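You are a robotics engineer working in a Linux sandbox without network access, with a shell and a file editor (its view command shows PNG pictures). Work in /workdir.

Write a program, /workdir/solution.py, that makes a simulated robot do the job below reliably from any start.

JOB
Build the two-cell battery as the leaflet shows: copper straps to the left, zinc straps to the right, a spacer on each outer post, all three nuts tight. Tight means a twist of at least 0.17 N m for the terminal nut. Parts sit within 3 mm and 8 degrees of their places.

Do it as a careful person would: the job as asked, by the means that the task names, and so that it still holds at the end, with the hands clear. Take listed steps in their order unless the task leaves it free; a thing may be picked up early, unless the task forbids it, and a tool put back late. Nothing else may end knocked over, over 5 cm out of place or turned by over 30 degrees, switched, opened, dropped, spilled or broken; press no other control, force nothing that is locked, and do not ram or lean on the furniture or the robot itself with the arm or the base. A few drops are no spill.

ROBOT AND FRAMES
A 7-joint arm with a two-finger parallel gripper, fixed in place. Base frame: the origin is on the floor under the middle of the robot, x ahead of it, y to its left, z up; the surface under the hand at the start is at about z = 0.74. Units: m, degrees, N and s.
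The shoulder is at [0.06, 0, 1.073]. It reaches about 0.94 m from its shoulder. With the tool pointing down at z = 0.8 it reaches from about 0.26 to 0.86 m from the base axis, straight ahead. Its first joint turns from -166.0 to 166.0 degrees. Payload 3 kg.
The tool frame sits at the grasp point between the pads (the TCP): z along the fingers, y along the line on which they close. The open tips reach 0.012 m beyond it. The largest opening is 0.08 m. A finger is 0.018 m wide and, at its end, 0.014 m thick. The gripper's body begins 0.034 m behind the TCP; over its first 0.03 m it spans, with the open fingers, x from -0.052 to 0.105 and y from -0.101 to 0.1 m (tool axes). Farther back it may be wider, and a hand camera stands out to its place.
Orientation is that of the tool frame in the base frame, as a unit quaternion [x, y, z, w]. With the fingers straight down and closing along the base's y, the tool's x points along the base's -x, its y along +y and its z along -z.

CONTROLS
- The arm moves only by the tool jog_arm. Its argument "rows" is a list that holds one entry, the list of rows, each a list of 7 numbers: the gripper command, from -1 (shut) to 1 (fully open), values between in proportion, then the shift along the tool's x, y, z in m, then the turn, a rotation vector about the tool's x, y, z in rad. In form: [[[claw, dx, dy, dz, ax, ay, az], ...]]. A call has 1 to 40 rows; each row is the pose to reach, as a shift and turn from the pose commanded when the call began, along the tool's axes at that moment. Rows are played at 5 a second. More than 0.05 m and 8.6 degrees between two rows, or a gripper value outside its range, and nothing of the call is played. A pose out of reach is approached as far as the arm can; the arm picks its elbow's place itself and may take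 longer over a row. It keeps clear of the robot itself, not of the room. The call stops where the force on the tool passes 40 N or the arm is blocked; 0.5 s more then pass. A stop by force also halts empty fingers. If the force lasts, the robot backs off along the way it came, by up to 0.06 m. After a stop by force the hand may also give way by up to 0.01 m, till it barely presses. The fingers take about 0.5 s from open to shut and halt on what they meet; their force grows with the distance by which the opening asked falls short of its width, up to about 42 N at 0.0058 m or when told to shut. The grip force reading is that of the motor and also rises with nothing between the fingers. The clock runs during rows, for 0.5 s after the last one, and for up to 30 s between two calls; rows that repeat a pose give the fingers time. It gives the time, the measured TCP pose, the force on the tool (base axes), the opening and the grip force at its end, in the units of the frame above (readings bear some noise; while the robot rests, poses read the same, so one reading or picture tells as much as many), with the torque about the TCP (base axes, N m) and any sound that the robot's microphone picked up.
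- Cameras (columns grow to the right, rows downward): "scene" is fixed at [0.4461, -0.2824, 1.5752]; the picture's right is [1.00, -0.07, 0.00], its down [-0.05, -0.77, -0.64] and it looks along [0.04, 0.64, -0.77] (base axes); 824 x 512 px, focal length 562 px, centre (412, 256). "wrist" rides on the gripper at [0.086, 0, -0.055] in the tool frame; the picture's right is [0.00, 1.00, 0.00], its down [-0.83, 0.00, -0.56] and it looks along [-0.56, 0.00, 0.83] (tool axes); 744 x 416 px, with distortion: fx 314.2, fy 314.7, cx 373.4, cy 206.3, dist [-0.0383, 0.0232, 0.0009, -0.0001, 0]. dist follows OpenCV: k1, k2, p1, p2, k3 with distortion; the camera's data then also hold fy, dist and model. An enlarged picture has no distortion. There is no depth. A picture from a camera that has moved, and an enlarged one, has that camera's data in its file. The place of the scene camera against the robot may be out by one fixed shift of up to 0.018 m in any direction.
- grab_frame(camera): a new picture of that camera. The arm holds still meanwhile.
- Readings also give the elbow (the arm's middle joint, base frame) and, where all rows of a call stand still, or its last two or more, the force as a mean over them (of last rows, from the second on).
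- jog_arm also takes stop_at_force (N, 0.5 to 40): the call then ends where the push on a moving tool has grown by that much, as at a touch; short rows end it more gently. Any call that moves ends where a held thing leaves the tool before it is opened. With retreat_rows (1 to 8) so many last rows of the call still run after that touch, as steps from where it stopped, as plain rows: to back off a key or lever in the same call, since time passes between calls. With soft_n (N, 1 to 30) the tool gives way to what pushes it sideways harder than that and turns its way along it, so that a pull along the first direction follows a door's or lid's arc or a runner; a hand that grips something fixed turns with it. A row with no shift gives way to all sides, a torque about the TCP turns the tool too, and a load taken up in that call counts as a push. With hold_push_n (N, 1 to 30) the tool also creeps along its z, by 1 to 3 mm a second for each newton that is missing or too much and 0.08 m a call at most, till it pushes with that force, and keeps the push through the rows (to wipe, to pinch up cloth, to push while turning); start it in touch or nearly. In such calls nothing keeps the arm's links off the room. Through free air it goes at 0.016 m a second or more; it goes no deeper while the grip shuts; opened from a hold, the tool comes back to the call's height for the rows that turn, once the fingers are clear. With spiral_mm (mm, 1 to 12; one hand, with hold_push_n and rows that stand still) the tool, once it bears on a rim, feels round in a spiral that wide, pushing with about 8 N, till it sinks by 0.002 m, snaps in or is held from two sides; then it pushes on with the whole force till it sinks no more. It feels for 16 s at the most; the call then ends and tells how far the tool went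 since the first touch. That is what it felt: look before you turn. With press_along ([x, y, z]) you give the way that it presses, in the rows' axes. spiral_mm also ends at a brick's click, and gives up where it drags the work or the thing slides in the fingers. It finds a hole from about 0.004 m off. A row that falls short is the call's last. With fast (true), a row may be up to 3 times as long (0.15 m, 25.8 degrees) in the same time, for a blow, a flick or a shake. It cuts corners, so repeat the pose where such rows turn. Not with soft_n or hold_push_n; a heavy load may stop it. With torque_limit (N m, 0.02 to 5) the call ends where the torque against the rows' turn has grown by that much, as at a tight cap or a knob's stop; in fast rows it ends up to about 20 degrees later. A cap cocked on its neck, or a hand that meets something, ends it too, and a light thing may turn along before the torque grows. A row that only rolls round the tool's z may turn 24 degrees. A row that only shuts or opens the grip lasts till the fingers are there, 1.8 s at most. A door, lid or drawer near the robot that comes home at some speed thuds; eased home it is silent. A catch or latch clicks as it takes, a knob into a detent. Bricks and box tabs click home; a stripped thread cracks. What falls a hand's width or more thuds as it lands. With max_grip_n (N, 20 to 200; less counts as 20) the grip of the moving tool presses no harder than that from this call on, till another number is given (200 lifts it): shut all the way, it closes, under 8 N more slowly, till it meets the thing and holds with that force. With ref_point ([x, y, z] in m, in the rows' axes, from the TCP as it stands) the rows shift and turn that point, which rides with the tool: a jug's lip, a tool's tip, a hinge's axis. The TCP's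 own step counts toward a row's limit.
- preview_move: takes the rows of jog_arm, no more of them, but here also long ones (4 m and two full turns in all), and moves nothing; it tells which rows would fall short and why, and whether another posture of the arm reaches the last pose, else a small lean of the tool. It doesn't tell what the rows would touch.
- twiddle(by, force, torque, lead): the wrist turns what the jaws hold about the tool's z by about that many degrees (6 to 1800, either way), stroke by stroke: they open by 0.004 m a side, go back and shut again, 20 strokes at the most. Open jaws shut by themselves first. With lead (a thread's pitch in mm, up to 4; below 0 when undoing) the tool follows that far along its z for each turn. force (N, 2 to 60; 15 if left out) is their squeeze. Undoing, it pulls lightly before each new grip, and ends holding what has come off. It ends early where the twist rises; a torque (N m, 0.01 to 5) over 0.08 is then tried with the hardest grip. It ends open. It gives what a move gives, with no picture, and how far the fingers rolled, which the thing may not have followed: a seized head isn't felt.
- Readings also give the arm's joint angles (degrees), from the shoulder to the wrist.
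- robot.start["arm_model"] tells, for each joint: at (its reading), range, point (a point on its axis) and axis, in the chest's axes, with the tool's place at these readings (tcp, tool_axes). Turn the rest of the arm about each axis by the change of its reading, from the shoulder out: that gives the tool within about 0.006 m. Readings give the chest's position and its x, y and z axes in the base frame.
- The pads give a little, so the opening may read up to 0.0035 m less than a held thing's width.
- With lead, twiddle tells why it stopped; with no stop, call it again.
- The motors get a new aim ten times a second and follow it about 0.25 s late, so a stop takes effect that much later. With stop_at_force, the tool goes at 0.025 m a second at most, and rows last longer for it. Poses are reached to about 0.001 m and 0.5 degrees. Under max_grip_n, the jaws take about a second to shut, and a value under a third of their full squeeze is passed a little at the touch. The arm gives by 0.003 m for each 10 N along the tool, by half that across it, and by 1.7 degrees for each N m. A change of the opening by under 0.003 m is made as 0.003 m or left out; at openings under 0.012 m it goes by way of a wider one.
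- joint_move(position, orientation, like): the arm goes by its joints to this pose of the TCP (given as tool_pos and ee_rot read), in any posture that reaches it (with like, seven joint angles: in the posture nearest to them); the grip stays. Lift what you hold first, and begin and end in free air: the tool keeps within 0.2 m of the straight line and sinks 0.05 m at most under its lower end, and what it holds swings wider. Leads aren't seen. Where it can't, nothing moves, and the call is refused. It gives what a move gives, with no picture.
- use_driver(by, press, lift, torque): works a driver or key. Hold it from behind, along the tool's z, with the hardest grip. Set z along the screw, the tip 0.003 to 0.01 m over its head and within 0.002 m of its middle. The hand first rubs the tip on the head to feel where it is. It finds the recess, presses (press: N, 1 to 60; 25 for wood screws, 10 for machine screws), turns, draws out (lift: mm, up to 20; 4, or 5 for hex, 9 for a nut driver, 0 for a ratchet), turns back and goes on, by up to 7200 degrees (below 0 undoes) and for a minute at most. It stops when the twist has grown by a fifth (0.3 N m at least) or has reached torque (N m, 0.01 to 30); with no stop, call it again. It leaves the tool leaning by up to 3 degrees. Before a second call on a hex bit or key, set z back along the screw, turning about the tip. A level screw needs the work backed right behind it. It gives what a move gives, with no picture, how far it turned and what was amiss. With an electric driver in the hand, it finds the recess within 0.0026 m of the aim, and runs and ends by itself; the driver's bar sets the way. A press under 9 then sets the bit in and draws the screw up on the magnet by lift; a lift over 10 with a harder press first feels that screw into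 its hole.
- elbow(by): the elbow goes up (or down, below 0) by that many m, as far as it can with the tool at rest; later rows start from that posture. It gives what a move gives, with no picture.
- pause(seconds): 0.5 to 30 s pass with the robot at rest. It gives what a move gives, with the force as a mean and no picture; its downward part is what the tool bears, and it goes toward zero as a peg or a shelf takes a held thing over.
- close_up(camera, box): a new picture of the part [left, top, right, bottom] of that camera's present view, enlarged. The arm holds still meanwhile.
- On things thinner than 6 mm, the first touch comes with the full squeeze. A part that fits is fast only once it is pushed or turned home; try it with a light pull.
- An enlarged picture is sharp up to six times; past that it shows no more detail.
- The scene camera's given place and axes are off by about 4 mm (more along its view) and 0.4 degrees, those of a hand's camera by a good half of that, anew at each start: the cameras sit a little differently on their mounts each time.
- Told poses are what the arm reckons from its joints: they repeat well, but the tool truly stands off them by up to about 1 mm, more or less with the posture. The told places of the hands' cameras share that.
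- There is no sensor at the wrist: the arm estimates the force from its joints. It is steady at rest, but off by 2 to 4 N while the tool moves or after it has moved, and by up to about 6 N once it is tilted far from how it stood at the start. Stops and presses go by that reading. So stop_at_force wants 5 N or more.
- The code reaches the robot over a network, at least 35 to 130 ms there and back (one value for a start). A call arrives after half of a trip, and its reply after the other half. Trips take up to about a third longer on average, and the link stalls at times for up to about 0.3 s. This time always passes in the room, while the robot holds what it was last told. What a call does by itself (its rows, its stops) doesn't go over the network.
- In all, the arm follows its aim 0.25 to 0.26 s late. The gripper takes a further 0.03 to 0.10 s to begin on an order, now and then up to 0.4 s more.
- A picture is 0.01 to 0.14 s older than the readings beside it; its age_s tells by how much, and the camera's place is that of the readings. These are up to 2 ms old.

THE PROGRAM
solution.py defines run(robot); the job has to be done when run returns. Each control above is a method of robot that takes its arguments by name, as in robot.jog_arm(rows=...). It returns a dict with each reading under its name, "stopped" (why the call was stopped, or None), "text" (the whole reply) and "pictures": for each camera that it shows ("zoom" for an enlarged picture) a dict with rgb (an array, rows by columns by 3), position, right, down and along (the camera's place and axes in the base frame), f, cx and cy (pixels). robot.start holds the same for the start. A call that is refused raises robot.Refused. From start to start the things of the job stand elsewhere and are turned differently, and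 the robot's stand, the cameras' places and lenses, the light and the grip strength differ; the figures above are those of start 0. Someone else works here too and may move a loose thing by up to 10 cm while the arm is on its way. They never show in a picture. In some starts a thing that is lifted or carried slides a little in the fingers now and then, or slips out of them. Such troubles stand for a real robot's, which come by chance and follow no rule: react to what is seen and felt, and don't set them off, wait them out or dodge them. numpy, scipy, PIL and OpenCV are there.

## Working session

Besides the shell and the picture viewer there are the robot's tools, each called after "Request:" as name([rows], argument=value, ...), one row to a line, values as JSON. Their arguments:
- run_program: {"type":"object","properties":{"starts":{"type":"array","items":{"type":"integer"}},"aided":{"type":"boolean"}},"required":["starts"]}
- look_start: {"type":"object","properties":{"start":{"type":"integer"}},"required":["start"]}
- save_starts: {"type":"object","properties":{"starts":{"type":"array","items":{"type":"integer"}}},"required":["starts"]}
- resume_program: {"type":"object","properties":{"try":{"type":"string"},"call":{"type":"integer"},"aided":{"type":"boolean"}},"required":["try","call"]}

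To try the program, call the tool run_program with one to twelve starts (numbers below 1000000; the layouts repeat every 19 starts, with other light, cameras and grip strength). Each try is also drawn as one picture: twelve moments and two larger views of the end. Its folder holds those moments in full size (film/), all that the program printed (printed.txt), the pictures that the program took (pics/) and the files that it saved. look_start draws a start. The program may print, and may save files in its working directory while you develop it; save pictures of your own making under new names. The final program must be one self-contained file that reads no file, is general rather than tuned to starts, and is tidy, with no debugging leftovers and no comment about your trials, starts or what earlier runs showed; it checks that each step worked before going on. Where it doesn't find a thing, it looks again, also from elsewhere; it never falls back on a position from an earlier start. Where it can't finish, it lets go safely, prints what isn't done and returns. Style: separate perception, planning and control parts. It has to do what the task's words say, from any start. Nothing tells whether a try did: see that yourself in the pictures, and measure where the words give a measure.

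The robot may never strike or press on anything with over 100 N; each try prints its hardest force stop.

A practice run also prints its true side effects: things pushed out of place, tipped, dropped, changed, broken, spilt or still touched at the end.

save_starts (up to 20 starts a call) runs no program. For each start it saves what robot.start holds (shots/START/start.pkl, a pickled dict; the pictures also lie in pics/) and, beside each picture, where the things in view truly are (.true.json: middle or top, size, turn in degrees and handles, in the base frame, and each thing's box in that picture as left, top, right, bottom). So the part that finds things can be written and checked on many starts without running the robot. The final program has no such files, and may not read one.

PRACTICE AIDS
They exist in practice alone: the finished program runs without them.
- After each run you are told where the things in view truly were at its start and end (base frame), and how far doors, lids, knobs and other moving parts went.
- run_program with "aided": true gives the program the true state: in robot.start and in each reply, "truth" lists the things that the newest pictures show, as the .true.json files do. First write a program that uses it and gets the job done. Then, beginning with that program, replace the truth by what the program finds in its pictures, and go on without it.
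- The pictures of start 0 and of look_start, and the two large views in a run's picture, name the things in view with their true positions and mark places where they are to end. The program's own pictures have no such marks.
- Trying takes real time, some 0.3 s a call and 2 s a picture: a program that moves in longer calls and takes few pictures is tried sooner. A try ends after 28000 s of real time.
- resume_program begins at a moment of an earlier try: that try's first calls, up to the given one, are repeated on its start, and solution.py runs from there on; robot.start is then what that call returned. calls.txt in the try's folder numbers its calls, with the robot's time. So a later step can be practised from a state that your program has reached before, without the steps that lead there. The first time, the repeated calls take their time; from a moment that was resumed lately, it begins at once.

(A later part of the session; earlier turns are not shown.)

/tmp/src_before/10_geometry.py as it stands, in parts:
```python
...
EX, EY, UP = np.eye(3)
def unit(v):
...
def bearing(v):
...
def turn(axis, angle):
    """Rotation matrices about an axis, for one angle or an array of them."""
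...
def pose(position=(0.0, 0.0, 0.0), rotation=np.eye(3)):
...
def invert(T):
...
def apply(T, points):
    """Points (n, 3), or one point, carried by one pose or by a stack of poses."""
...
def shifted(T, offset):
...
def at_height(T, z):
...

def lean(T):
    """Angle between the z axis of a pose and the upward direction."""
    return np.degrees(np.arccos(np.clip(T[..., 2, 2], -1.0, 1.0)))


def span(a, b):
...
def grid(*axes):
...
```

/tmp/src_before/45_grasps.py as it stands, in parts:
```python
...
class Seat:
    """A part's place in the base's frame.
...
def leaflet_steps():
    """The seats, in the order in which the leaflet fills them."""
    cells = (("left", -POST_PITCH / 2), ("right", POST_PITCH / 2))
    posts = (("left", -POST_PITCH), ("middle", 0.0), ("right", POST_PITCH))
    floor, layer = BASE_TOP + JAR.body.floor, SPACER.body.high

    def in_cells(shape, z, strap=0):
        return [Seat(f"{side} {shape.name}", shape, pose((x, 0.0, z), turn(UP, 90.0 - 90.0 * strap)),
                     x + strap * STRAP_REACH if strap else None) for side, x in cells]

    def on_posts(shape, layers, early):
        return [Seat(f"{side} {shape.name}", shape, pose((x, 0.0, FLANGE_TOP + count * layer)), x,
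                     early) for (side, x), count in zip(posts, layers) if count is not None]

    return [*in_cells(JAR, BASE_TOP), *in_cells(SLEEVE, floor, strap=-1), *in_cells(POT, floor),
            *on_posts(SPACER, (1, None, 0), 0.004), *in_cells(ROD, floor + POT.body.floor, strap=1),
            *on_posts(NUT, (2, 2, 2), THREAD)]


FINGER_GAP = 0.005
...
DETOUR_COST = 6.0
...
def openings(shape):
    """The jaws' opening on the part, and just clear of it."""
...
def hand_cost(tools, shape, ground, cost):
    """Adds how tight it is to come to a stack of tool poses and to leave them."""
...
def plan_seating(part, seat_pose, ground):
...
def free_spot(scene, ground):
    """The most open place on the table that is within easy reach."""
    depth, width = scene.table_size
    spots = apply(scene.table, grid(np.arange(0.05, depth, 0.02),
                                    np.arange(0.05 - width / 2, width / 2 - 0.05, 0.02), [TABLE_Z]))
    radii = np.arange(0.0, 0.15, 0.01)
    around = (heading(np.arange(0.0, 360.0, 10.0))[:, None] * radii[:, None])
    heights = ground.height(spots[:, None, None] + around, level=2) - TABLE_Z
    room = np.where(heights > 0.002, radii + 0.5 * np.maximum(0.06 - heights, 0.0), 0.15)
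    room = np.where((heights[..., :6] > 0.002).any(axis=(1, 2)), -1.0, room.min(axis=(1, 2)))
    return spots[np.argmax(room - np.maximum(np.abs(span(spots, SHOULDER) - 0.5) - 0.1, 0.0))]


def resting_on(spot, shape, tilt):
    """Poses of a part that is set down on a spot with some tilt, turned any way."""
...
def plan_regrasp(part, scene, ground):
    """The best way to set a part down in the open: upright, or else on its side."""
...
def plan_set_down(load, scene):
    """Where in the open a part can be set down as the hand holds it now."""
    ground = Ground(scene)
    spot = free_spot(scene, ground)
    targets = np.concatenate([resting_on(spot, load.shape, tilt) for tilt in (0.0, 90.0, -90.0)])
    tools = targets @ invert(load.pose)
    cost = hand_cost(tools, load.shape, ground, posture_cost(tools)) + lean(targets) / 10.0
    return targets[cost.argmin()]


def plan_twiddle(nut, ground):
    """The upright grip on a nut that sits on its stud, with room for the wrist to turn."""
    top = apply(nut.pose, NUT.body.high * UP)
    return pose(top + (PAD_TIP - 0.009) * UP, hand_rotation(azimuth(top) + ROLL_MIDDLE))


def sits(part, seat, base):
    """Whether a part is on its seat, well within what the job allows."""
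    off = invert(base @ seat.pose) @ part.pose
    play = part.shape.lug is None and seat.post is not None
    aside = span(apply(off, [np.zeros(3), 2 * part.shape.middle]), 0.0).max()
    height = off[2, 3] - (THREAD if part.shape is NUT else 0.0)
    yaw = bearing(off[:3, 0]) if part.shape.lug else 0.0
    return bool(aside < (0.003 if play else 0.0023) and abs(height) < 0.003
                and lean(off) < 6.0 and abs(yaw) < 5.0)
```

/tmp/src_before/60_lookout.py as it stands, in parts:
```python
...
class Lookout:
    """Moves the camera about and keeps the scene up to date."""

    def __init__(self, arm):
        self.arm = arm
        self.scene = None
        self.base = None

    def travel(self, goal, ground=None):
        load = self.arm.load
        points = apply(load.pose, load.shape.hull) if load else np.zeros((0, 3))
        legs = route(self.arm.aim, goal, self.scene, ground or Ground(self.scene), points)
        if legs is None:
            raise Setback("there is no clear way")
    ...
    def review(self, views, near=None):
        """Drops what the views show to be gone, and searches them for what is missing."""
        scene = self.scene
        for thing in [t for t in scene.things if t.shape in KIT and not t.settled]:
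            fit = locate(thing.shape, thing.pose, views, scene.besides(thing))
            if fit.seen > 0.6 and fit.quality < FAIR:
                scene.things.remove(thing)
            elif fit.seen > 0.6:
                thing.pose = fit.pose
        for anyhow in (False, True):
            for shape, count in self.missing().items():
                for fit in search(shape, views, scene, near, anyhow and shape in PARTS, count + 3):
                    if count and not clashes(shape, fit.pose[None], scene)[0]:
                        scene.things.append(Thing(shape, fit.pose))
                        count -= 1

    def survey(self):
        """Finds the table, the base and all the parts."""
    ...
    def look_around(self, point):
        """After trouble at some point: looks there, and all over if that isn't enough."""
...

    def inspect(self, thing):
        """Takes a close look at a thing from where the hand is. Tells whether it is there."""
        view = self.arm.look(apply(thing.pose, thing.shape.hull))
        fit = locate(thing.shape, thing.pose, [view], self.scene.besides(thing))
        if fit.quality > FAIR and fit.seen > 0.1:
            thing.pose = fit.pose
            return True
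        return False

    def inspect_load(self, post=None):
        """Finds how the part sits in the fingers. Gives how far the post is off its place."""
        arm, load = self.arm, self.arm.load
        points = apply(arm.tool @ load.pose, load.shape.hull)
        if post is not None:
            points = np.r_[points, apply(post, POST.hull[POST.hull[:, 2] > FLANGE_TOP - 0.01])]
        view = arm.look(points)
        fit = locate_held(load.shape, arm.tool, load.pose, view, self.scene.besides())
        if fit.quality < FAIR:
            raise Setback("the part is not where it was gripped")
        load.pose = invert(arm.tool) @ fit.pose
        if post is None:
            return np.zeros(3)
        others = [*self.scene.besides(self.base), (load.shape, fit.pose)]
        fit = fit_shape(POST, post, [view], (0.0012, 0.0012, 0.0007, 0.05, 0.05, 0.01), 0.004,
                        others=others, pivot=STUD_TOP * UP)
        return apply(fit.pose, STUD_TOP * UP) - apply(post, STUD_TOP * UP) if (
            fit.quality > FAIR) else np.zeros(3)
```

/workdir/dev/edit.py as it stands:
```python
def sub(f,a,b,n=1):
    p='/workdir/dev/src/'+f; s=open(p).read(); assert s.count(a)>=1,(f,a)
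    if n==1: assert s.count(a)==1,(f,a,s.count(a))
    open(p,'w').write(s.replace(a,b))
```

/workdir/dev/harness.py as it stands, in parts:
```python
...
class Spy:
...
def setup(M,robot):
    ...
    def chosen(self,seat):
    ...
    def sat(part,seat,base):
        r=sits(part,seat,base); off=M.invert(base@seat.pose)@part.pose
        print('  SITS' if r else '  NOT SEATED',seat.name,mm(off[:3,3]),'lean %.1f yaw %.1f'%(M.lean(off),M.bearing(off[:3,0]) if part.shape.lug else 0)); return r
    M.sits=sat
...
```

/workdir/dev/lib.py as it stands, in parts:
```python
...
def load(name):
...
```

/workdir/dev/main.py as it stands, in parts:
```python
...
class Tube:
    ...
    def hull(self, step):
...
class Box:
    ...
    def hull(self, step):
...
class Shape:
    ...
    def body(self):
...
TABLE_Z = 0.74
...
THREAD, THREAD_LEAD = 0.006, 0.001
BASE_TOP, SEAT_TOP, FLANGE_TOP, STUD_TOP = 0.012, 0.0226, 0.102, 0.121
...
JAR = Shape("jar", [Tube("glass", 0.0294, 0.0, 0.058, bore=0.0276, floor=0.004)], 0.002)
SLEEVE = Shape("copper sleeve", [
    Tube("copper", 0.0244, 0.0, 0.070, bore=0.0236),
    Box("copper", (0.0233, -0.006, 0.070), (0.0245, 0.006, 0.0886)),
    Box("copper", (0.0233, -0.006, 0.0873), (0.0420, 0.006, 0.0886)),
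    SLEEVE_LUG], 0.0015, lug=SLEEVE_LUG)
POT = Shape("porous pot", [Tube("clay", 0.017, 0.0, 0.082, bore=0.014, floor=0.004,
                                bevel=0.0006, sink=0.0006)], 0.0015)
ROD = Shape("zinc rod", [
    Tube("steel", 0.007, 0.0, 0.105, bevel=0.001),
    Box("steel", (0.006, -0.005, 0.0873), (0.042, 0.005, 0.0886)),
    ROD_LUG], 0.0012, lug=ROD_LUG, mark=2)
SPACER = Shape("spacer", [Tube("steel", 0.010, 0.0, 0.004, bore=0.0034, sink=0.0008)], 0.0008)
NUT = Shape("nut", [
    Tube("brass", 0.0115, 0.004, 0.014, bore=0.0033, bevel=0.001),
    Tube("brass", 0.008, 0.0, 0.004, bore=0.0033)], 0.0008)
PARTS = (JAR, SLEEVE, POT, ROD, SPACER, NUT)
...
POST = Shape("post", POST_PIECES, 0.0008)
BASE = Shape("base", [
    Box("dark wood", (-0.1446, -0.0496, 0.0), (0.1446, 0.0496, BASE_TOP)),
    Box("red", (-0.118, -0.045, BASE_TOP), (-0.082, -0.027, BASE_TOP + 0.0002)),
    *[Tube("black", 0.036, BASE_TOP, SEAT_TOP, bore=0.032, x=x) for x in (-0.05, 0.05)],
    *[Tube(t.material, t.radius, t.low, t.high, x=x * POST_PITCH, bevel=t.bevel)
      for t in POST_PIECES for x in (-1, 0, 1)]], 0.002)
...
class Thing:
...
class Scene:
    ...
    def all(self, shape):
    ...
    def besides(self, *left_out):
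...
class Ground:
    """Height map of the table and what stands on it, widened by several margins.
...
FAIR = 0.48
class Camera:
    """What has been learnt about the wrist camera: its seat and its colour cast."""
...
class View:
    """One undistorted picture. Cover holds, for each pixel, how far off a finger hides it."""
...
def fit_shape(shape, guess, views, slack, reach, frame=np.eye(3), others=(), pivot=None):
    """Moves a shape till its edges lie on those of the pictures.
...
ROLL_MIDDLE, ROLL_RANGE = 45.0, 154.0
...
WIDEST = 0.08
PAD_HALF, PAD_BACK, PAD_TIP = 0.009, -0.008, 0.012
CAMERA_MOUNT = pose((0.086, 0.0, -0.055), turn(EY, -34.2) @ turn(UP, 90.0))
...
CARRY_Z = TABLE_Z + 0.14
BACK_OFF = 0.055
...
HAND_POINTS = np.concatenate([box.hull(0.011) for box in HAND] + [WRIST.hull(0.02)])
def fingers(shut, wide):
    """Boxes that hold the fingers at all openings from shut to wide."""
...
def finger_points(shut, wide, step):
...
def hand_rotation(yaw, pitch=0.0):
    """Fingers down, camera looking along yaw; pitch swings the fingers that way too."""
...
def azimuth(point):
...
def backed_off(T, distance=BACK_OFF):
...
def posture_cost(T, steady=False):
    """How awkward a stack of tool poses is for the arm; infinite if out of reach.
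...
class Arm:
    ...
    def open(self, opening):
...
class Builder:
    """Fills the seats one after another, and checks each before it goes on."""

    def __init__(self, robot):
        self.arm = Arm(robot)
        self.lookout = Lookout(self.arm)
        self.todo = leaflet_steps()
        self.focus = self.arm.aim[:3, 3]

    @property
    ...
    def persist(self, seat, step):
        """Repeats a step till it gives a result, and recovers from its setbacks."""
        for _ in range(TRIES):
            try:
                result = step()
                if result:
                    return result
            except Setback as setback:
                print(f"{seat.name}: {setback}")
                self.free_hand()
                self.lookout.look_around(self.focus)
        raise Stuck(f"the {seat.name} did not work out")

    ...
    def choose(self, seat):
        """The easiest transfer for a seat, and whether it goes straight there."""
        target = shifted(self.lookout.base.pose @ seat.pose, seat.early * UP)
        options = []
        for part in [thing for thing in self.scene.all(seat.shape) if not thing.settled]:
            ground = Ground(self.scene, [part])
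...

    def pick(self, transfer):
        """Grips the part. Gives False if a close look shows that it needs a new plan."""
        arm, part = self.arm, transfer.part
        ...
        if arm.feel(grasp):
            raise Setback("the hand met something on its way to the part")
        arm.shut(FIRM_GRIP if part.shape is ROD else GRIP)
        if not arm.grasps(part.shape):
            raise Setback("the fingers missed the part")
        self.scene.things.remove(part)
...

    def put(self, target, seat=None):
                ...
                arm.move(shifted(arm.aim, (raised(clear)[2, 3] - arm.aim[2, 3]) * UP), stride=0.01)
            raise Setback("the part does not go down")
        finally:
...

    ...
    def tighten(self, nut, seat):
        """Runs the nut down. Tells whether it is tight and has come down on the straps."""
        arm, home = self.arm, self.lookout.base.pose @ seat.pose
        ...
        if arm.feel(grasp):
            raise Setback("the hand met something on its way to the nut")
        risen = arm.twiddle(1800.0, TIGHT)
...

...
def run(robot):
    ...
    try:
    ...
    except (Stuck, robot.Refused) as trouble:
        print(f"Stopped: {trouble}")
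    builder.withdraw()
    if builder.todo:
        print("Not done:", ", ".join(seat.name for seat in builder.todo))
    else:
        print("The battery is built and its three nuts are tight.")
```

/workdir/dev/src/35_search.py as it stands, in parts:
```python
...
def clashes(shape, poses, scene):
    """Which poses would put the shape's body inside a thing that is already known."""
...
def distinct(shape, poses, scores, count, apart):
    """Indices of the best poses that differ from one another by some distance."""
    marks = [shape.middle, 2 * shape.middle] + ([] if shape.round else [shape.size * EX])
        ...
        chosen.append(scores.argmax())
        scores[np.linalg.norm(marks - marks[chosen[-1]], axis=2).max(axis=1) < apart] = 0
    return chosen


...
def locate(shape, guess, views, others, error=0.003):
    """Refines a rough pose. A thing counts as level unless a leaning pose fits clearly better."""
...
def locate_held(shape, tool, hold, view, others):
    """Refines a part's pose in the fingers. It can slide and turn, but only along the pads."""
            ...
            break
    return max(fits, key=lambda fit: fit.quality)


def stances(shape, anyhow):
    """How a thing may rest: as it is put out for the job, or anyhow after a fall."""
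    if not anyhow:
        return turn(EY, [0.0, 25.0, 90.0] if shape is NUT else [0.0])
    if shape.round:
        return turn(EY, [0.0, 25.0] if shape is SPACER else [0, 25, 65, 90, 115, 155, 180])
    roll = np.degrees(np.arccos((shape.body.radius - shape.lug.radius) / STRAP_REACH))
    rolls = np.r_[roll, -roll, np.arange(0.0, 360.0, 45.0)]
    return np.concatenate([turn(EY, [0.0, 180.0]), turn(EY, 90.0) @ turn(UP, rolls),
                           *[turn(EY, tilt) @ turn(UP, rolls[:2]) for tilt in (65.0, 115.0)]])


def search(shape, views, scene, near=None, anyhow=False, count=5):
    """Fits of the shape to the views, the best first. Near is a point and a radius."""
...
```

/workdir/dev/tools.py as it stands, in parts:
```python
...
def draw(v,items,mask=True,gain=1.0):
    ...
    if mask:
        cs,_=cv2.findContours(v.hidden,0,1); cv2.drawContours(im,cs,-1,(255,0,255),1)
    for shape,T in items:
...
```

View /tmp/m.png

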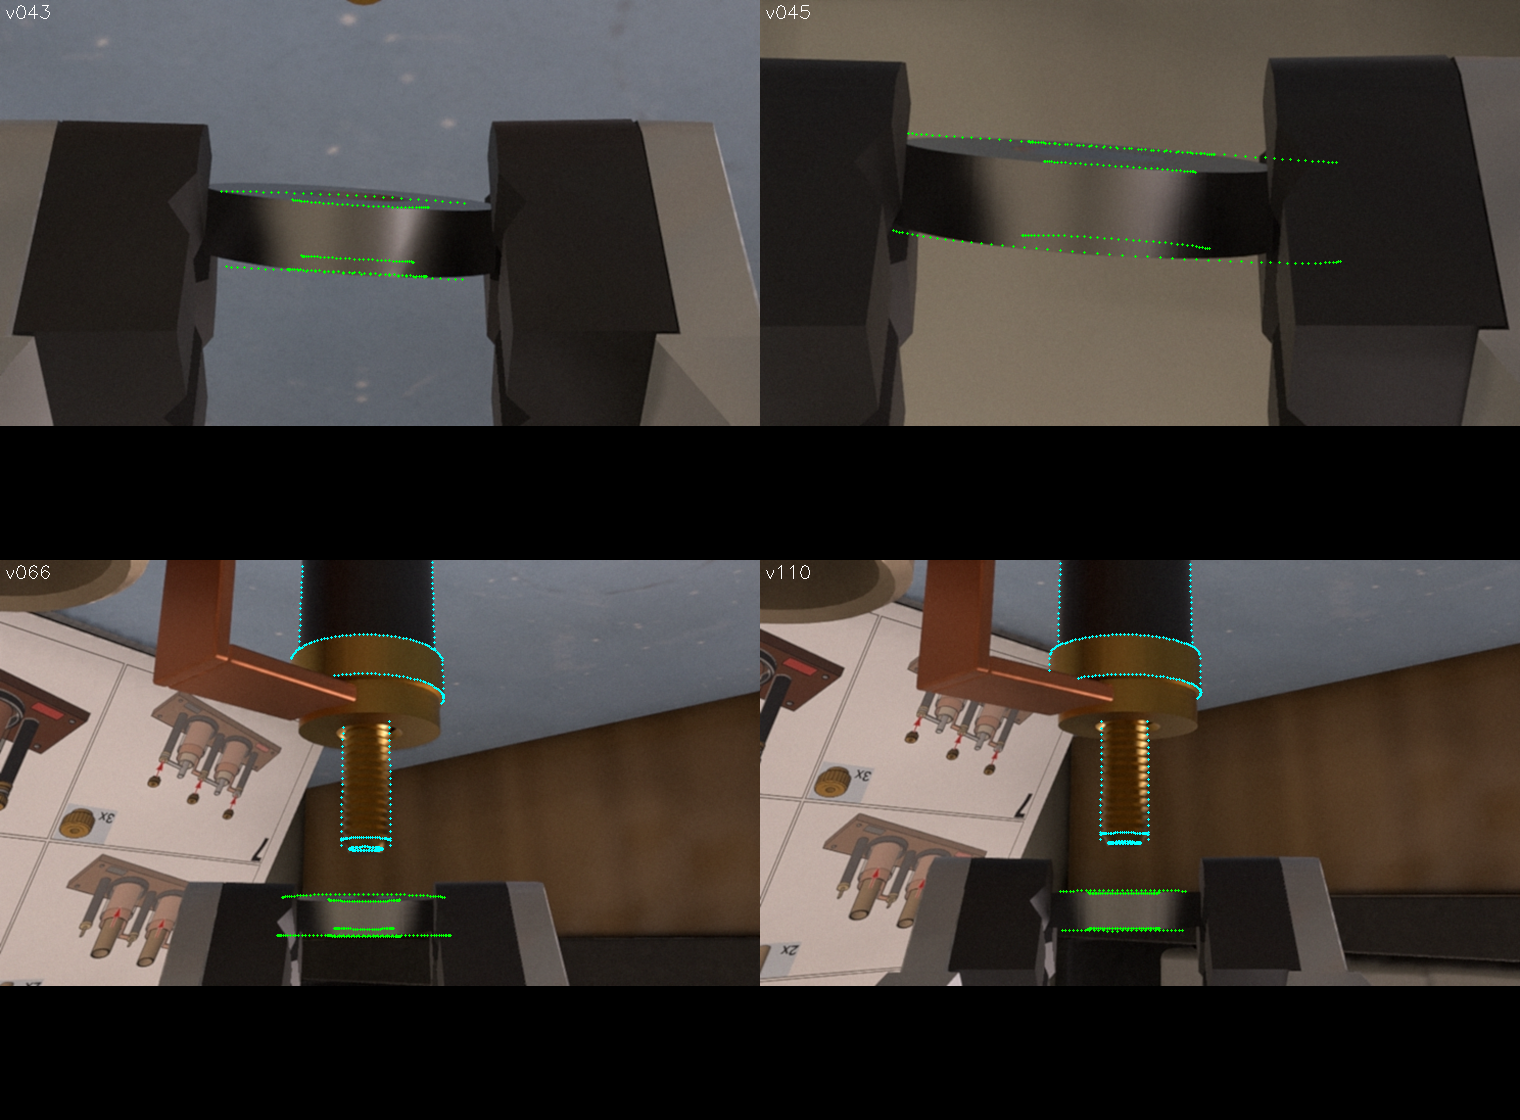

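```bash
cd /workdir; for r in 011_start19 011_start23; do grep -o "j=\[[^]]*\]" runs/$r/log.txt | awk 'NR%14==1' | head -14 | tr '\n' ' '; echo; done; python - <<'E'
import pickle,glob
for s in range(19):
    d=pickle.load(open(f'shots/{s}/start.pkl','rb')); print(s,d['joint angles'],d['tool_pos'])
print([j['range'] for j in d['arm_model']['joints']] if isinstance(d['arm_model'],dict) and 'joints' in d['arm_model'] else d['arm_model'])
print(d.keys())
E
grep -i -E "twiddle" runs/007_start0/calls.txt runs/008_start0/calls.txt | tail -8 | cut -c1-250; tail -20 runs/007_start0/printed.txt | cut -c1-600
```

```text
j=[22, -19, 10, 111, 3, 96, -3] j=[17, 17, 20, 120, -8, 45, -63] j=[22, 30, 5, 115, -3, 36, 44] j=[19, 21, 25, 122, -14, 39, -32] j=[23, 24, 4, 116, -3, 40, 104] j=[21, 48, 14, 84, -14, 49, -36] j=[21, 22, 20, 123, -15, 35, -40] j=[12, 30, 11, 112, -10, 38, -31] j=[7, 21, 31, 119, -16, 44, -88] j=[17, 14, 28, 152, -24, 17, -25] j=[82, 24, -42, 120, 24, 43, 119] j=[105, 99, -111, 110, 90, 115, 119] j=[96, 99, -124, 103, 90, 128, 119] j=[91, 93, -130, 95, 88, 132, 119] 
j=[50, -19, -7, 111, -2, 96, 2] j=[43, 30, 4, 96, -2, 53, -57] j=[36, 41, 2, 95, -2, 44, -68] j=[61, 36, -17, 98, 14, 47, 54] j=[60, 41, -23, 100, 7, 38, 69] j=[58, 15, 13, 139, 32, 18, -78] j=[52, 43, -17, 95, 17, 44, 59] j=[22, 62, 16, 54, -17, 56, -173] j=[49, 34, 2, 97, -3, 48, -38] j=[-6, 21, 18, 126, 83, 14, -119] j=[29, 35, 22, 103, -6, 37, -48] j=[72, 33, -3, 133, -32, 2, 47] j=[50, 10, 27, 121, -23, 63, -43] j=[11, 43, 40, 113, 10, 8, -63] 
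0 [42.1, -24.4, 0.9, 141.8, 0.3, 62.6, 42.6] [0.3606, 0.2808, 1.0844]
1 [47.5, -17.8, 0.0, 138.2, 0.0, 59.6, 47.6] [0.3589, 0.3266, 1.0688]
2 [47.9, -19.0, 0.2, 136.0, 0.1, 63.0, 48.0] [0.356, 0.3298, 1.0909]
3 [41.5, -17.3, 0.0, 140.8, 0.0, 56.5, 41.4] [0.3888, 0.2902, 1.0496]
4 [69.9, -6.8, 1.1, 123.8, 0.1, 63.1, 70.8] [0.2263, 0.4838, 1.0885]
5 [65.7, -4.7, 0.1, 115.4, 0.0, 69.3, 65.9] [0.2779, 0.486, 1.1289]
6 [29.4, -27.7, 0.1, 143.5, 0.1, 64.2, 29.4] [0.4044, 0.1948, 1.091]
7 [-16.0, -30.3, -0.9, 138.1, -0.5, 72.2, -16.7] [0.4334, -0.1149, 1.1417]
8 [15.8, -37.1, 1.6, 146.5, 1.0, 70.6, 16.7] [0.3963, 0.1073, 1.1181]
9 [4.6, -20.6, 0.6, 134.4, 0.3, 66.2, 5.1] [0.4968, 0.0406, 1.1112]
10 [72.6, -29.8, 1.1, 145.4, 0.7, 64.5, 73.3] [0.1663, 0.3693, 1.0896]
11 [33.1, -28.5, 0.9, 140.2, 0.4, 68.3, 33.5] [0.3886, 0.2228, 1.1177]
12 [49.3, -27.0, 44.4, 132.8, 19.9, 68.4, 82.8] [-0.0113, 0.4423, 1.1049]
13 [55.7, -20.1, 33.4, 126.2, 11.6, 71.1, 83.8] [0.0332, 0.4656, 1.1389]
14 [39.6, -12.0, 1.4, 120.5, 0.3, 71.5, 40.8] [0.4323, 0.3241, 1.1489]
15 [40.8, -10.6, 0.5, 123.1, 0.1, 67.4, 41.3] [0.4334, 0.3286, 1.1208]
16 [8.1, -32.9, 0.2, 149.1, 0.1, 63.8, 8.3] [0.4226, 0.0533, 1.0808]
17 [70.1, -2.4, 1.0, 119.4, 0.0, 62.9, 71.1] [0.2335, 0.5078, 1.0839]
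18 [75.3, -19.3, 1.2, 139.7, 0.4, 59.6, 76.2] [0.1613, 0.4228, 1.0685]
{'at': [75.27, -19.29, 1.17, 139.68, 0.4, 59.59, 76.17], 'range': [[-164.0, 164.0], [-99.0, 99.0], [-164.0, 164.0], [6.0, 174.0], [-164.0, 164.0], [-33.0, 179.0], [-209.0, 119.0]], 'point': [[0.06, 0.0, 0.0], [0.06, 0.0, 0.0], [0.0335, -0.101, 0.2983], [0.0516, -0.0253, 0.3255], [0.1402, 0.337, 0.2024], [0.1402, 0.337, 0.2024], [0.1614, 0.4225, 0.0954]], 'axis': [[0.0, 0.0, 1.0], [-0.9672, 0.2542, 0.0], [-0.084, -0.3195, 0.9438], [-0.9719, 0.2355, -0.0068], [0.2064, 0.8375, -0.5059], [-0.971, 0.2389, -0.0007], [0.0008, 0.0002, -1.0]], 'slides': [False, False, False, False, False, False, False], 'tcp': [0.1614, 0.4225, -0.0046], 'tool_axes': [[-1.0, -0.0002, -0.0008], [-0.0002, 1.0, 0.0002], [0.0008, 0.0002, -1.0]]}
dict_keys(['stopped', 'text', 't', 'tool_pos', 'ee_rot', 'wrist_force', 'moment', 'width', 'grip_force', 'joint angles', 'elbow', 'chest position', 'chest axes', 'pictures', 'arm_model'])
runs/007_start0/calls.txt:229 296.4 s twiddle
runs/007_start0/calls.txt:231 358.0 s twiddle
runs/007_start0/calls.txt:233 423.4 s twiddle
runs/008_start0/calls.txt:229 296.4 s twiddle
runs/008_start0/calls.txt:231 358.0 s twiddle
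runs/008_start0/calls.txt:233 423.4 s twiddle
```

```bash
cd /workdir; python - <<'E'
import sys; sys.path.insert(0,'dev')
from edit import sub
G='45_grasps.py'
sub(G,'''    def on_posts(shape, layers, early):
        return [Seat(f"{side} {shape.name}", shape, pose((x, 0.0, FLANGE_TOP + count * layer)), x,
                     early) for (side, x), count in zip(posts, layers) if count is not None]

    return [*in_cells(JAR, BASE_TOP), *in_cells(SLEEVE, floor, strap=-1), *in_cells(POT, floor),
            *on_posts(SPACER, (1, None, 0), 0.004), *in_cells(ROD, floor + POT.body.floor, strap=1),
            *on_posts(NUT, (2, 2, 2), THREAD)]
''','''    def on_posts(shape, heights, early=0.0):
        return [Seat(f"{side} {shape.name}", shape, pose((x, 0.0, FLANGE_TOP + z)), x, early)
                for (side, x), z in zip(posts, heights) if z is not None]

    return [*in_cells(JAR, BASE_TOP), *in_cells(SLEEVE, floor, strap=-1), *in_cells(POT, floor),
            *on_posts(SPACER, (layer, None, 0.0), early=0.004),
            *in_cells(ROD, floor + POT.body.floor, strap=1),
            *on_posts(NUT, [2 * layer + THREAD] * 3)]
''')
sub(G,'''    """The seats, in the order in which the leaflet fills them."""''','''    """The seats, in the leaflet's order. A nut's seat is the start of its thread."""''')
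sub(G,"grid(np.arange(0.05, depth, 0.02),","grid(np.arange(0.09, depth, 0.02),")
sub(G,'''    targets = np.concatenate([resting_on(spot, load.shape, tilt) for tilt in (0.0, 90.0, -90.0)])
    tools = targets @ invert(load.pose)
    cost = hand_cost(tools, load.shape, ground, posture_cost(tools)) + lean(targets) / 10.0
    return targets[cost.argmin()]
''','''    targets = np.concatenate([resting_on(spot, load.shape, tilt)
                              for tilt in (0.0, 30.0, -30.0, 90.0, -90.0)])
    hand = np.r_[HAND_POINTS, finger_points(*openings(load.shape), 0.005)]
    fall = np.maximum(TABLE_Z - apply(targets @ invert(load.pose), hand)[..., 2].min(axis=1), 0.0)
    targets = shifted(targets, np.outer(fall, UP))
    cost = posture_cost(targets @ invert(load.pose)) + lean(targets) / 10.0 + 200.0 * fall
    return targets[cost.argmin()]
''')
sub(G,'''def plan_twiddle(nut, ground):
    """The upright grip on a nut that sits on its stud, with room for the wrist to turn."""
    top = apply(nut.pose, NUT.body.high * UP)
    return pose(top + (PAD_TIP - 0.009) * UP, hand_rotation(azimuth(top) + ROLL_MIDDLE))
''','''def plan_twiddle(foot):
    """The upright grip on a nut on its stud, with the wrist wound back for long strokes."""
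    return pose(foot + (NUT.body.high + PAD_TIP - 0.009) * UP,
                hand_rotation(azimuth(foot) + ROLL_MIDDLE + ROLL_RANGE / 2))
''')
sub(G,'''    height = off[2, 3] - (THREAD if part.shape is NUT else 0.0)
    yaw = bearing(off[:3, 0]) if part.shape.lug else 0.0
    return bool(aside < (0.003 if play else 0.0023) and abs(height) < 0.003
''','''    low = -THREAD if part.shape is NUT else 0.0
    yaw = bearing(off[:3, 0]) if part.shape.lug else 0.0
    return bool(aside < (0.003 if play else 0.0023) and low - 0.003 < off[2, 3] < 0.003
''')
S='35_search.py'
sub(S,'''    """Indices of the best poses that differ from one another by some distance."""''','''    """Indices of the best poses that differ by some distance, two at most for one place."""''')
sub(S,'''        scores[np.linalg.norm(marks - marks[chosen[-1]], axis=2).max(axis=1) < apart] = 0
''','''        gaps = np.linalg.norm(marks - marks[chosen[-1]], axis=2)
        same_place = gaps[:, 0] < apart
        scores[same_place if same_place[chosen].sum() > 1 else gaps.max(axis=1) < apart] = 0
''')
sub(S,'''    return max(fits, key=lambda fit: fit.quality)


def stances''','''    return max(fits, key=lambda fit: fit.quality)


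def locate_post(post, view, others):
    """How far a post shows off its place, across the line of sight."""
    tip = apply(post, STUD_TOP * UP)
    sight = unit(tip - view.eye)
    level = unit(np.cross(UP, sight))
    frame = np.column_stack([level, np.cross(sight, level), sight])
    fit = fit_shape(POST, post, [view], (0.001, 0.001, 1e-5, 0.01, 0.01, 0.01), 0.003, frame,
                    others, pivot=STUD_TOP * UP)
    return apply(fit.pose, STUD_TOP * UP) - tip if fit.quality > FAIR else np.zeros(3)


def stances''')
sub('10_geometry.py','''def lean(T):''','''def midway(A, B):
    half = Rotation.from_matrix(A[:3, :3].T @ B[:3, :3]).as_rotvec() / 2
    return pose((A[:3, 3] + B[:3, 3]) / 2, A[:3, :3] @ Rotation.from_rotvec(half).as_matrix())


def separation(A, B):
    """Distance and angle between poses."""
    between = np.swapaxes(A[..., :3, :3], -1, -2) @ B[..., :3, :3]
    return (np.linalg.norm(A[..., :3, 3] - B[..., :3, 3], axis=-1),
            np.degrees(Rotation.from_matrix(between).magnitude()))


def lean(T):''')
E
cat > dev/src/50_arm.py <<'E'
# ======================================================================================
# Control: the arm and its camera
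# ======================================================================================

TOUCH, GRIP, FIRM_GRIP = 8.0, 22.0, 60.0


class Setback(Exception):
    """A step went wrong in a way that a new look and another try may mend."""


class Stuck(Exception):
    """The job cannot go on."""


def paced(leg, stride):
    """Poses along a leg, a row apart, that start and end gently."""
    distance, angle = separation(leg[:-1], leg[1:])
    effort = np.r_[0.0, np.cumsum(np.maximum(distance / stride, angle / 7.0) + 1e-9)]
    if effort[-1] < 0.002:
        return leg[:0]
    count = int(np.ceil(effort[-1]))
    pace = np.ones(1) if effort[-1] < 0.3 else np.r_[0.3, 0.7, np.ones(count - 1), 0.7, 0.3]
    marks = np.minimum(np.cumsum(pace) / pace.sum(), 1.0) * effort[-1]
    place = np.column_stack([np.interp(marks, effort, leg[:, k, 3]) for k in range(3)])
    return pose(place, Slerp(effort, Rotation.from_matrix(leg[:, :3, :3]))(marks).as_matrix())


class Arm:
    """Moves the tool through poses in the base frame, and takes pictures.

    Tool is the measured pose and load the held part, in the tool's frame. Aim stands for the
    commanded pose; it is drawn toward the measured one, so that errors do not add up.
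    """

    def __init__(self, robot):
        self.robot = robot
        self.camera = Camera()
        self.note(robot.start)
        self.aim = self.tool
        self.opening = WIDEST
        self.load = None
        lens = robot.start["pictures"]["wrist"]
        self.lens = lens["f"], np.array([lens["cx"], lens["cy"]])
        self.picture_size = np.array(lens["rgb"].shape[1::-1])

    def note(self, reply):
        self.tool = pose(reply["tool_pos"], Rotation.from_quat(reply["ee_rot"]).as_matrix())
        self.width = reply["width"]
        self.wrist = reply["joint angles"][-1]
        return reply["stopped"] or ""

    def rows(self, poses):
        relative = invert(self.aim) @ poses
        claw = np.full(len(poses), np.clip(2.0 * self.opening / WIDEST - 1.0, -1.0, 1.0))
        turns = Rotation.from_matrix(relative[:, :3, :3]).as_rotvec()
        return [np.column_stack([claw, relative[:, :3, 3], turns]).tolist()]

    def holding(self, place, lift=0.0):
        """The tool's pose that has the load at a place, or that much above it."""
        return shifted(place, lift * UP) @ invert(self.load.pose)

    def play(self, poses, **options):
        """Plays poses as rows. Gives the reason if the arm stopped on the way."""
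        while len(poses):
            count = np.argmax(np.r_[separation(self.aim, poses[:40])[1] > 120.0, True])
            batch, poses, width = poses[:count], poses[count:], self.width
            stopped = self.note(self.robot.jog_arm(rows=self.rows(batch), **options))
            distance, angle = separation(self.tool, batch[-1])
            astray = distance > 0.002 or angle > 1.5
            self.aim = self.tool if stopped or astray else midway(batch[-1], self.tool)
            if self.load and ("left the tool" in stopped or self.width < 0.001):
                self.load = None
                raise Setback("the part slipped out of the fingers")
            if self.load and abs(self.width - width) > 0.003:
                raise Setback("the part has turned in the fingers")
            if stopped or distance > 0.01 or angle > 5.0:
                return stopped or "the pose was not reached"
        return None

    def move(self, goal, stride=0.03, **options):
        return self.play(paced(np.array([self.aim, goal]), stride), **options)

    def feel(self, goal):
        """Moves slowly, and stops at a touch."""
        return self.move(goal, stride=0.005, stop_at_force=TOUCH)

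    def creep(self, goal):
        """Moves so slowly that a touch stays light."""
        return self.move(goal, stride=0.001, stop_at_force=TOUCH)

    def hover(self, goal):
        """Trims the pose till the tool is at the goal as nearly as it can be."""
        for _ in range(3):
            distance, angle = separation(self.tool, goal)
            if distance + 0.0005 * angle > 0.0004:
                self.play(np.r_[paced(np.array([self.aim, goal]), 0.01), goal[None]])

    def grope(self):
        """Presses the load down lightly, and feels round for the way in."""
        self.play(np.array([self.aim] * 10), hold_push_n=5.0, spiral_mm=3.0,
                  press_along=(-UP @ self.aim[:3, :3]).tolist())
        self.aim = self.tool

    def follow(self, legs):
        up, across, down = legs
        rows = np.concatenate([paced(up, 0.02), paced(across, 0.035), paced(down, 0.025)])
        stopped = self.play(rows)
        if stopped:
            raise Setback(f"the arm stopped on its way: {stopped}")

    def open(self, opening):
        self.opening, self.load = opening, None
        self.play(self.aim[None])

    def shut(self, force):
        self.opening = 0.0
        self.play(self.aim[None], max_grip_n=force)

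    def twiddle(self, angle, torque):
        """Turns a nut on its thread, lets go, rises and winds the wrist back.

        Tells whether the twist rose to the torque, and how far the tool sank with the nut.
        """
        wrist, height = self.wrist, self.tool[2, 3]
        lead = float(1000 * np.sign(angle) * THREAD_LEAD)
        stopped = self.note(self.robot.twiddle(by=angle, force=15.0, torque=torque, lead=lead))
        self.aim, sunk = self.tool, height - self.tool[2, 3]
        self.open(openings(NUT)[1])
        self.feel(backed_off(self.aim, 0.03))
        rolls = pose(rotation=turn(UP, np.linspace(0.0, wrist - self.wrist, 9)))
        self.play(paced(self.aim @ rolls, 0.01))
        return "torque asked for" in stopped, sunk

    def look(self, points=None):
        """A picture that is enlarged to hold the given points, or else the whole view."""
        low, high = np.zeros(2), self.picture_size
        if points is not None:
            local = apply(invert(self.tool @ CAMERA_MOUNT), points)
            uv = local[:, :2] / np.maximum(local[:, 2:], 0.01) * self.lens[0] + self.lens[1]
            uv = np.clip(uv, 0, self.picture_size)
            size = np.clip(np.ptp(uv, axis=0) + 40, self.picture_size / 6, self.picture_size)
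            low = np.clip((uv.min(axis=0) + uv.max(axis=0) - size) / 2, 0, high - size)
            high = low + size
        reply = self.robot.close_up(camera="wrist", box=[float(v) for v in (*low, *high)])
        corners = [grid(*zip(np.add(box.low, -0.0007), np.add(box.high, 0.0007)))
                   for box in fingers(self.width, self.width)]
        return View(reply["pictures"]["zoom"], self.camera, [apply(self.tool, c) for c in corners])


E
python - <<'E'
import sys; sys.path.insert(0,'/workdir/dev')
from edit import sub
L='60_lookout.py'
sub(L,'''    """Moves the camera about and keeps the scene up to date."""
''','''    """Moves the camera about and keeps the scene up to date.

    Mirages are the places where a close look did not find the thing that was thought there.
    """
''')
sub(L,'''        self.base = None

    def travel''','''        self.base = None
        self.mirages = []

    def travel''')
sub(L,'''                for fit in search(shape, views, scene, near, anyhow and shape in PARTS, count + 3):
                    if count and not clashes(shape, fit.pose[None], scene)[0]:
''','''                for fit in search(shape, views, scene, near, anyhow and shape in PARTS, 2 * count + 2):
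                    refuted = fit.quality < 0.65 and any(
                        span(fit.pose[:3, 3], place) < 0.01 for place in self.mirages)
                    if count and not refuted and not clashes(shape, fit.pose[None], scene)[0]:
''')
s=open('/workdir/dev/src/'+L).read()
s=s[:s.index('    def inspect(self, thing):')]+'''    def inspect(self, thing):
        """Takes a close look at a thing from where the hand is."""
        view = self.arm.look(apply(thing.pose, thing.shape.hull))
        fit = locate(thing.shape, thing.pose, [view], self.scene.besides(thing))
        if fit.quality < FAIR or fit.seen < 0.1:
            self.scene.things.remove(thing)
            self.mirages.append(thing.pose[:3, 3])
            raise Setback(f"the {thing.shape.name} is not where it should be")
        thing.pose = fit.pose

    def inspect_load(self, post=None):
        """Finds how the part sits in the fingers. Gives how far the post is off its place."""
        arm, load = self.arm, self.arm.load
        points = apply(arm.tool @ load.pose, load.shape.hull)
        if post is not None:
            points = np.r_[points, apply(post, POST.hull[POST.hull[:, 2] > FLANGE_TOP + 0.004])]
        view = arm.look(points)
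        fit = locate_held(load.shape, arm.tool, load.pose, view, self.scene.besides())
        hold = invert(arm.tool) @ fit.pose
        if fit.quality < FAIR or separation(invert(hold), invert(load.pose))[0] > 0.011:
            raise Setback("the part is not where it was gripped")
        load.pose = hold
        if post is None:
            return np.zeros(3)
        return locate_post(post, view, [*self.scene.besides(self.base), (load.shape, fit.pose)])


'''
open('/workdir/dev/src/'+L,'w').write(s)
E
cat > dev/src/70_job.py <<'E'
# ======================================================================================
# Control: the job
# ======================================================================================

TRIES = 12
TIGHT = 0.26


class Builder:
    """Fills the seats one after another, and checks each before it goes on."""

    def __init__(self, robot):
        self.arm = Arm(robot)
        self.lookout = Lookout(self.arm)
        self.todo = leaflet_steps()

    @property
    def scene(self):
        return self.lookout.scene

    @property
    def base(self):
        return self.lookout.base.pose

    def build(self):
        self.lookout.survey()
        while self.todo:
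            self.persist(self.todo[0])
            self.todo.pop(0)

    def persist(self, seat):
        """Works on a seat till it is filled, and recovers from setbacks."""
        for _ in range(TRIES):
            try:
                if self.fill(seat):
                    return
            except Setback as setback:
                print(f"{seat.name}: {setback}")
                place = self.arm.tool[:3, 3]
                if not self.free_hand():
                    self.lookout.look_around(place)
        raise Stuck(f"the {seat.name} did not work out")

    def fill(self, seat):
        """Brings a part to the seat, or on its way there. Tells whether the step is done."""
        there = [part for part in self.loose(seat.shape) if sits(part, seat, self.base)]
        if there:
            part = there[0]
        else:
            transfer, direct = self.choose(seat)
            if not self.pick(transfer):
                return False
            if not direct:
                self.set_down(transfer.target)
                return False
            part = self.put(transfer.target, seat)
            self.lookout.inspect(part)
        part.settled = sits(part, seat, self.base) and (
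            seat.shape is not NUT or self.tighten(part, seat))
        return part.settled

    def loose(self, shape):
        return [part for part in self.scene.all(shape) if not part.settled]

    def choose(self, seat):
        """The easiest transfer for a seat, and whether it goes straight there.

        A part that lies on the base is in the way, so it goes first.
        """
        target = shifted(self.base @ seat.pose, seat.early * UP)
        options = []
        for part in self.loose(seat.shape):
            ground = Ground(self.scene, [part])
            options.append((plan_seating(part, target, ground), True))
            if options[-1][0].cost > (1e6 if part.regrasped else DETOUR_COST):
                options.append((plan_regrasp(part, self.scene, ground), False))
        options = [option for option in options if np.isfinite(option[0].cost)]
        if not options:
            raise Setback("there is none that the hand can get at")
        return min(options, key=lambda option: (not on_base(option[0].part, self.base),
                                                option[0].cost))

    def pick(self, transfer):
        """Grips the part. Gives False if a close look shows that it needs a new plan."""
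        arm, part = self.arm, transfer.part
        planned = part.pose @ transfer.grip
        arm.opening = WIDEST
        self.lookout.travel(backed_off(planned))
        self.lookout.inspect(part)
        grasp = part.pose @ transfer.grip
        distance, angle = separation(planned, grasp)
        if distance > 0.005 or angle > 8.0:
            return False
        across, arm.opening = openings(part.shape)
        arm.play(np.array([backed_off(grasp)] * 3))
        if arm.feel(grasp):
            raise Setback("the hand met something on its way to the part")
        arm.shut(GRIP if part.shape.body.bore > 0.01 else FIRM_GRIP)
        if abs(arm.width - across) > 0.004:
            raise Setback("the fingers missed the part")
        self.scene.things.remove(part)
        arm.load = Thing(part.shape, invert(transfer.grip))
        return True

    def carry_over(self, target):
        """Brings the held part over a target. Gives how far it is above it."""
        lift = CARRY_Z - apply(target, self.arm.load.shape.hull)[:, 2].min()
        self.lookout.travel(self.arm.holding(target, lift))
        return lift

    def put(self, target, seat):
        """Carries the held part to its seat and lets go of it there."""
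        arm = self.arm
        lift = self.carry_over(target)
        for attempt in range(3):
            self.lookout.inspect_load()
            arm.hover(arm.holding(target, lift))
            if seat.post is not None:
                self.thread(target, self.base @ pose(seat.post * EX), groping=attempt > 0)
            elif not arm.feel(arm.holding(target, 0.014)):
                arm.hover(arm.holding(target, 0.014))
                arm.creep(arm.holding(target))
            if arm.tool[2, 3] - arm.holding(target)[2, 3] < 0.0025:
                return self.release(shifted(target, -seat.early * UP))
            arm.move(at_height(arm.aim, arm.holding(target, lift)[2, 3]), stride=0.01)
        raise Setback("the part does not go down")

    def thread(self, target, post, groping):
        """Lowers the held part with its hole over the stud, as far as it will go."""
        arm, lug = self.arm, self.arm.load.shape.lug
        level = apply(post, STUD_TOP * UP)[2] - target[2, 3] - (lug.low if lug else 0.0)
        if arm.feel(arm.holding(target, level + 0.016)):
            return
        target = shifted(target, self.lookout.inspect_load(post))
        arm.hover(arm.holding(target, level + 0.003))
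        if arm.creep(arm.holding(target)) and groping:
            if (arm.tool @ arm.load.pose)[2, 3] - target[2, 3] > level - 0.002:
                arm.grope()

    def set_down(self, target):
        """Puts the held part on the table, by touch."""
        arm = self.arm
        lift = self.carry_over(target)
        with suppress(Setback):
            self.lookout.inspect_load()
        arm.hover(arm.holding(target, lift))
        if not arm.feel(arm.holding(target, 0.006)):
            arm.hover(arm.holding(target, 0.006))
            arm.creep(arm.holding(target, -0.006))
        part = self.release(target)
        part.regrasped = True
        self.lookout.inspect(part)

    def release(self, place):
        arm, part = self.arm, Thing(self.arm.load.shape, place)
        self.scene.things.append(part)
        arm.open(openings(part.shape)[1])
        arm.feel(backed_off(arm.aim, 0.03))
        arm.opening = WIDEST
        arm.move(backed_off(arm.aim, BACK_OFF - 0.03))
        return part

    def tighten(self, nut, seat):
        """Runs the nut down. Tells whether it is tight and has come down on the straps."""
        arm, start = self.arm, (self.base @ seat.pose)[:3, 3]
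        for _ in range(5):
            grasp = plan_twiddle(np.r_[start[:2], nut.pose[2, 3]])
            arm.opening = openings(NUT)[1]
            self.lookout.travel(backed_off(grasp, 0.03))
            if arm.feel(grasp):
                raise Setback("the hand met something on its way to the nut")
            risen, sunk = arm.twiddle(1800.0, TIGHT)
            nut.pose = shifted(nut.pose, -sunk * UP)
            self.lookout.inspect(nut)
            if risen and abs(start[2] - THREAD - nut.pose[2, 3]) < 0.0025:
                return True
        return False

    def free_hand(self):
        """Sets down what the hand holds and draws back. Tells whether a part was set down."""
        arm = self.arm
        with suppress(Setback):
            if arm.load:
                self.set_down(plan_set_down(arm.load, self.scene))
                return True
        with suppress(Setback):
            if arm.load:
                arm.feel(at_height(arm.aim, TABLE_Z))
        arm.open(min(arm.width + 2 * FINGER_GAP, WIDEST))
        arm.feel(backed_off(arm.aim, 0.03))
        return False

    def withdraw(self):
        if self.scene:
            self.free_hand()
            self.arm.move(at_height(self.arm.aim, max(self.arm.aim[2, 3], TABLE_Z + 0.25)))


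def run(robot):
    builder = Builder(robot)
    try:
        builder.build()
    except (Stuck, robot.Refused) as trouble:
        print(f"Stopped: {trouble}")
    builder.withdraw()
    if builder.todo:
        print("Not done:", ", ".join(seat.name for seat in builder.todo))
    else:
        print("The battery is built and its three nuts are tight.")
E
python - <<'E'
import sys; sys.path.insert(0,'/workdir/dev')
from edit import sub
sub('45_grasps.py','''def sits(part''','''def on_base(part, base):
    return bool((BASE.body.distance(apply(invert(base) @ part.pose, part.shape.hull) * [1, 1, 0])
                 < 0.001).any())


def sits(part''')
E
sed -i 's/cs,_=cv2.findContours(v.hidden,0,1)/cs,_=cv2.findContours(np.isfinite(v.cover).astype(np.uint8),0,1)/' dev/tools.py
python - <<'E'
p='/workdir/dev/harness.py'; s=open(p).read()
s=s.replace("""        print('  SITS' if r else""","""        if sys._getframe(1).f_code.co_name!='fill': return r
        print('  SITS' if r else""")
open(p,'w').write(s)
E
python dev/build.py; python -V; python -c "
import sys; sys.path.insert(0,'dev'); import main"; cat /tmp/a7.py
```

```text
Python 3.13.15
import sys; sys.path.insert(0,'/workdir/dev')
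from tools import *
def describe(t):
    if t.grip is None: return 'NONE'
    a,b=t.part.pose@t.grip,t.target@t.grip
    return 'cost %.1f grip z %.4f off %.4f tilt %.0f/%.0f roll %.0f/%.0f r %.2f cam %.0f'%(t.cost,t.part.shape.body.high-t.grip[2,3],span(t.grip[:3,3],0),180-lean(a),180-lean(b),*[swing_and_yaw(x)[1]-azimuth(x[:3,3]) for x in (a,b)],span(a[:3,3],SHOULDER),wrap(bearing(apply(t.grip,CAMERA_MOUNT[:3,3]))))
if __name__=='__main__':
  for s in map(int,sys.argv[1:]):
    d=f'/workdir/runs/010_start{s}'
    scene,cam=load_scene(d); base=scene.all(BASE)[0]
    scene.things=[t for t in scene.things if t.shape in (BASE,LEAFLET)]+[Thing(*true_pose(t)) for t in all_truth(d) if t['name'] in NAMES]
    done=[]; print('==',s,free_spot(scene,Ground(scene)))
    for seat in leaflet_steps():
        t0=time.time()
        plans=[plan_seating(p,shifted(base.pose@seat.pose,seat.early*UP),Ground(scene,[p])) for p in scene.all(seat.shape) if p not in done]
        t=min(plans,key=lambda t:t.cost); print('%-20s'%seat.name,describe(t),'%.1fs'%(time.time()-t0))
        if t.cost>DETOUR_COST: print('      stage',describe(plan_regrasp(t.part,scene,Ground(scene,[t.part]))))
        t.part.pose=base.pose@seat.pose; done.append(t.part)
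```

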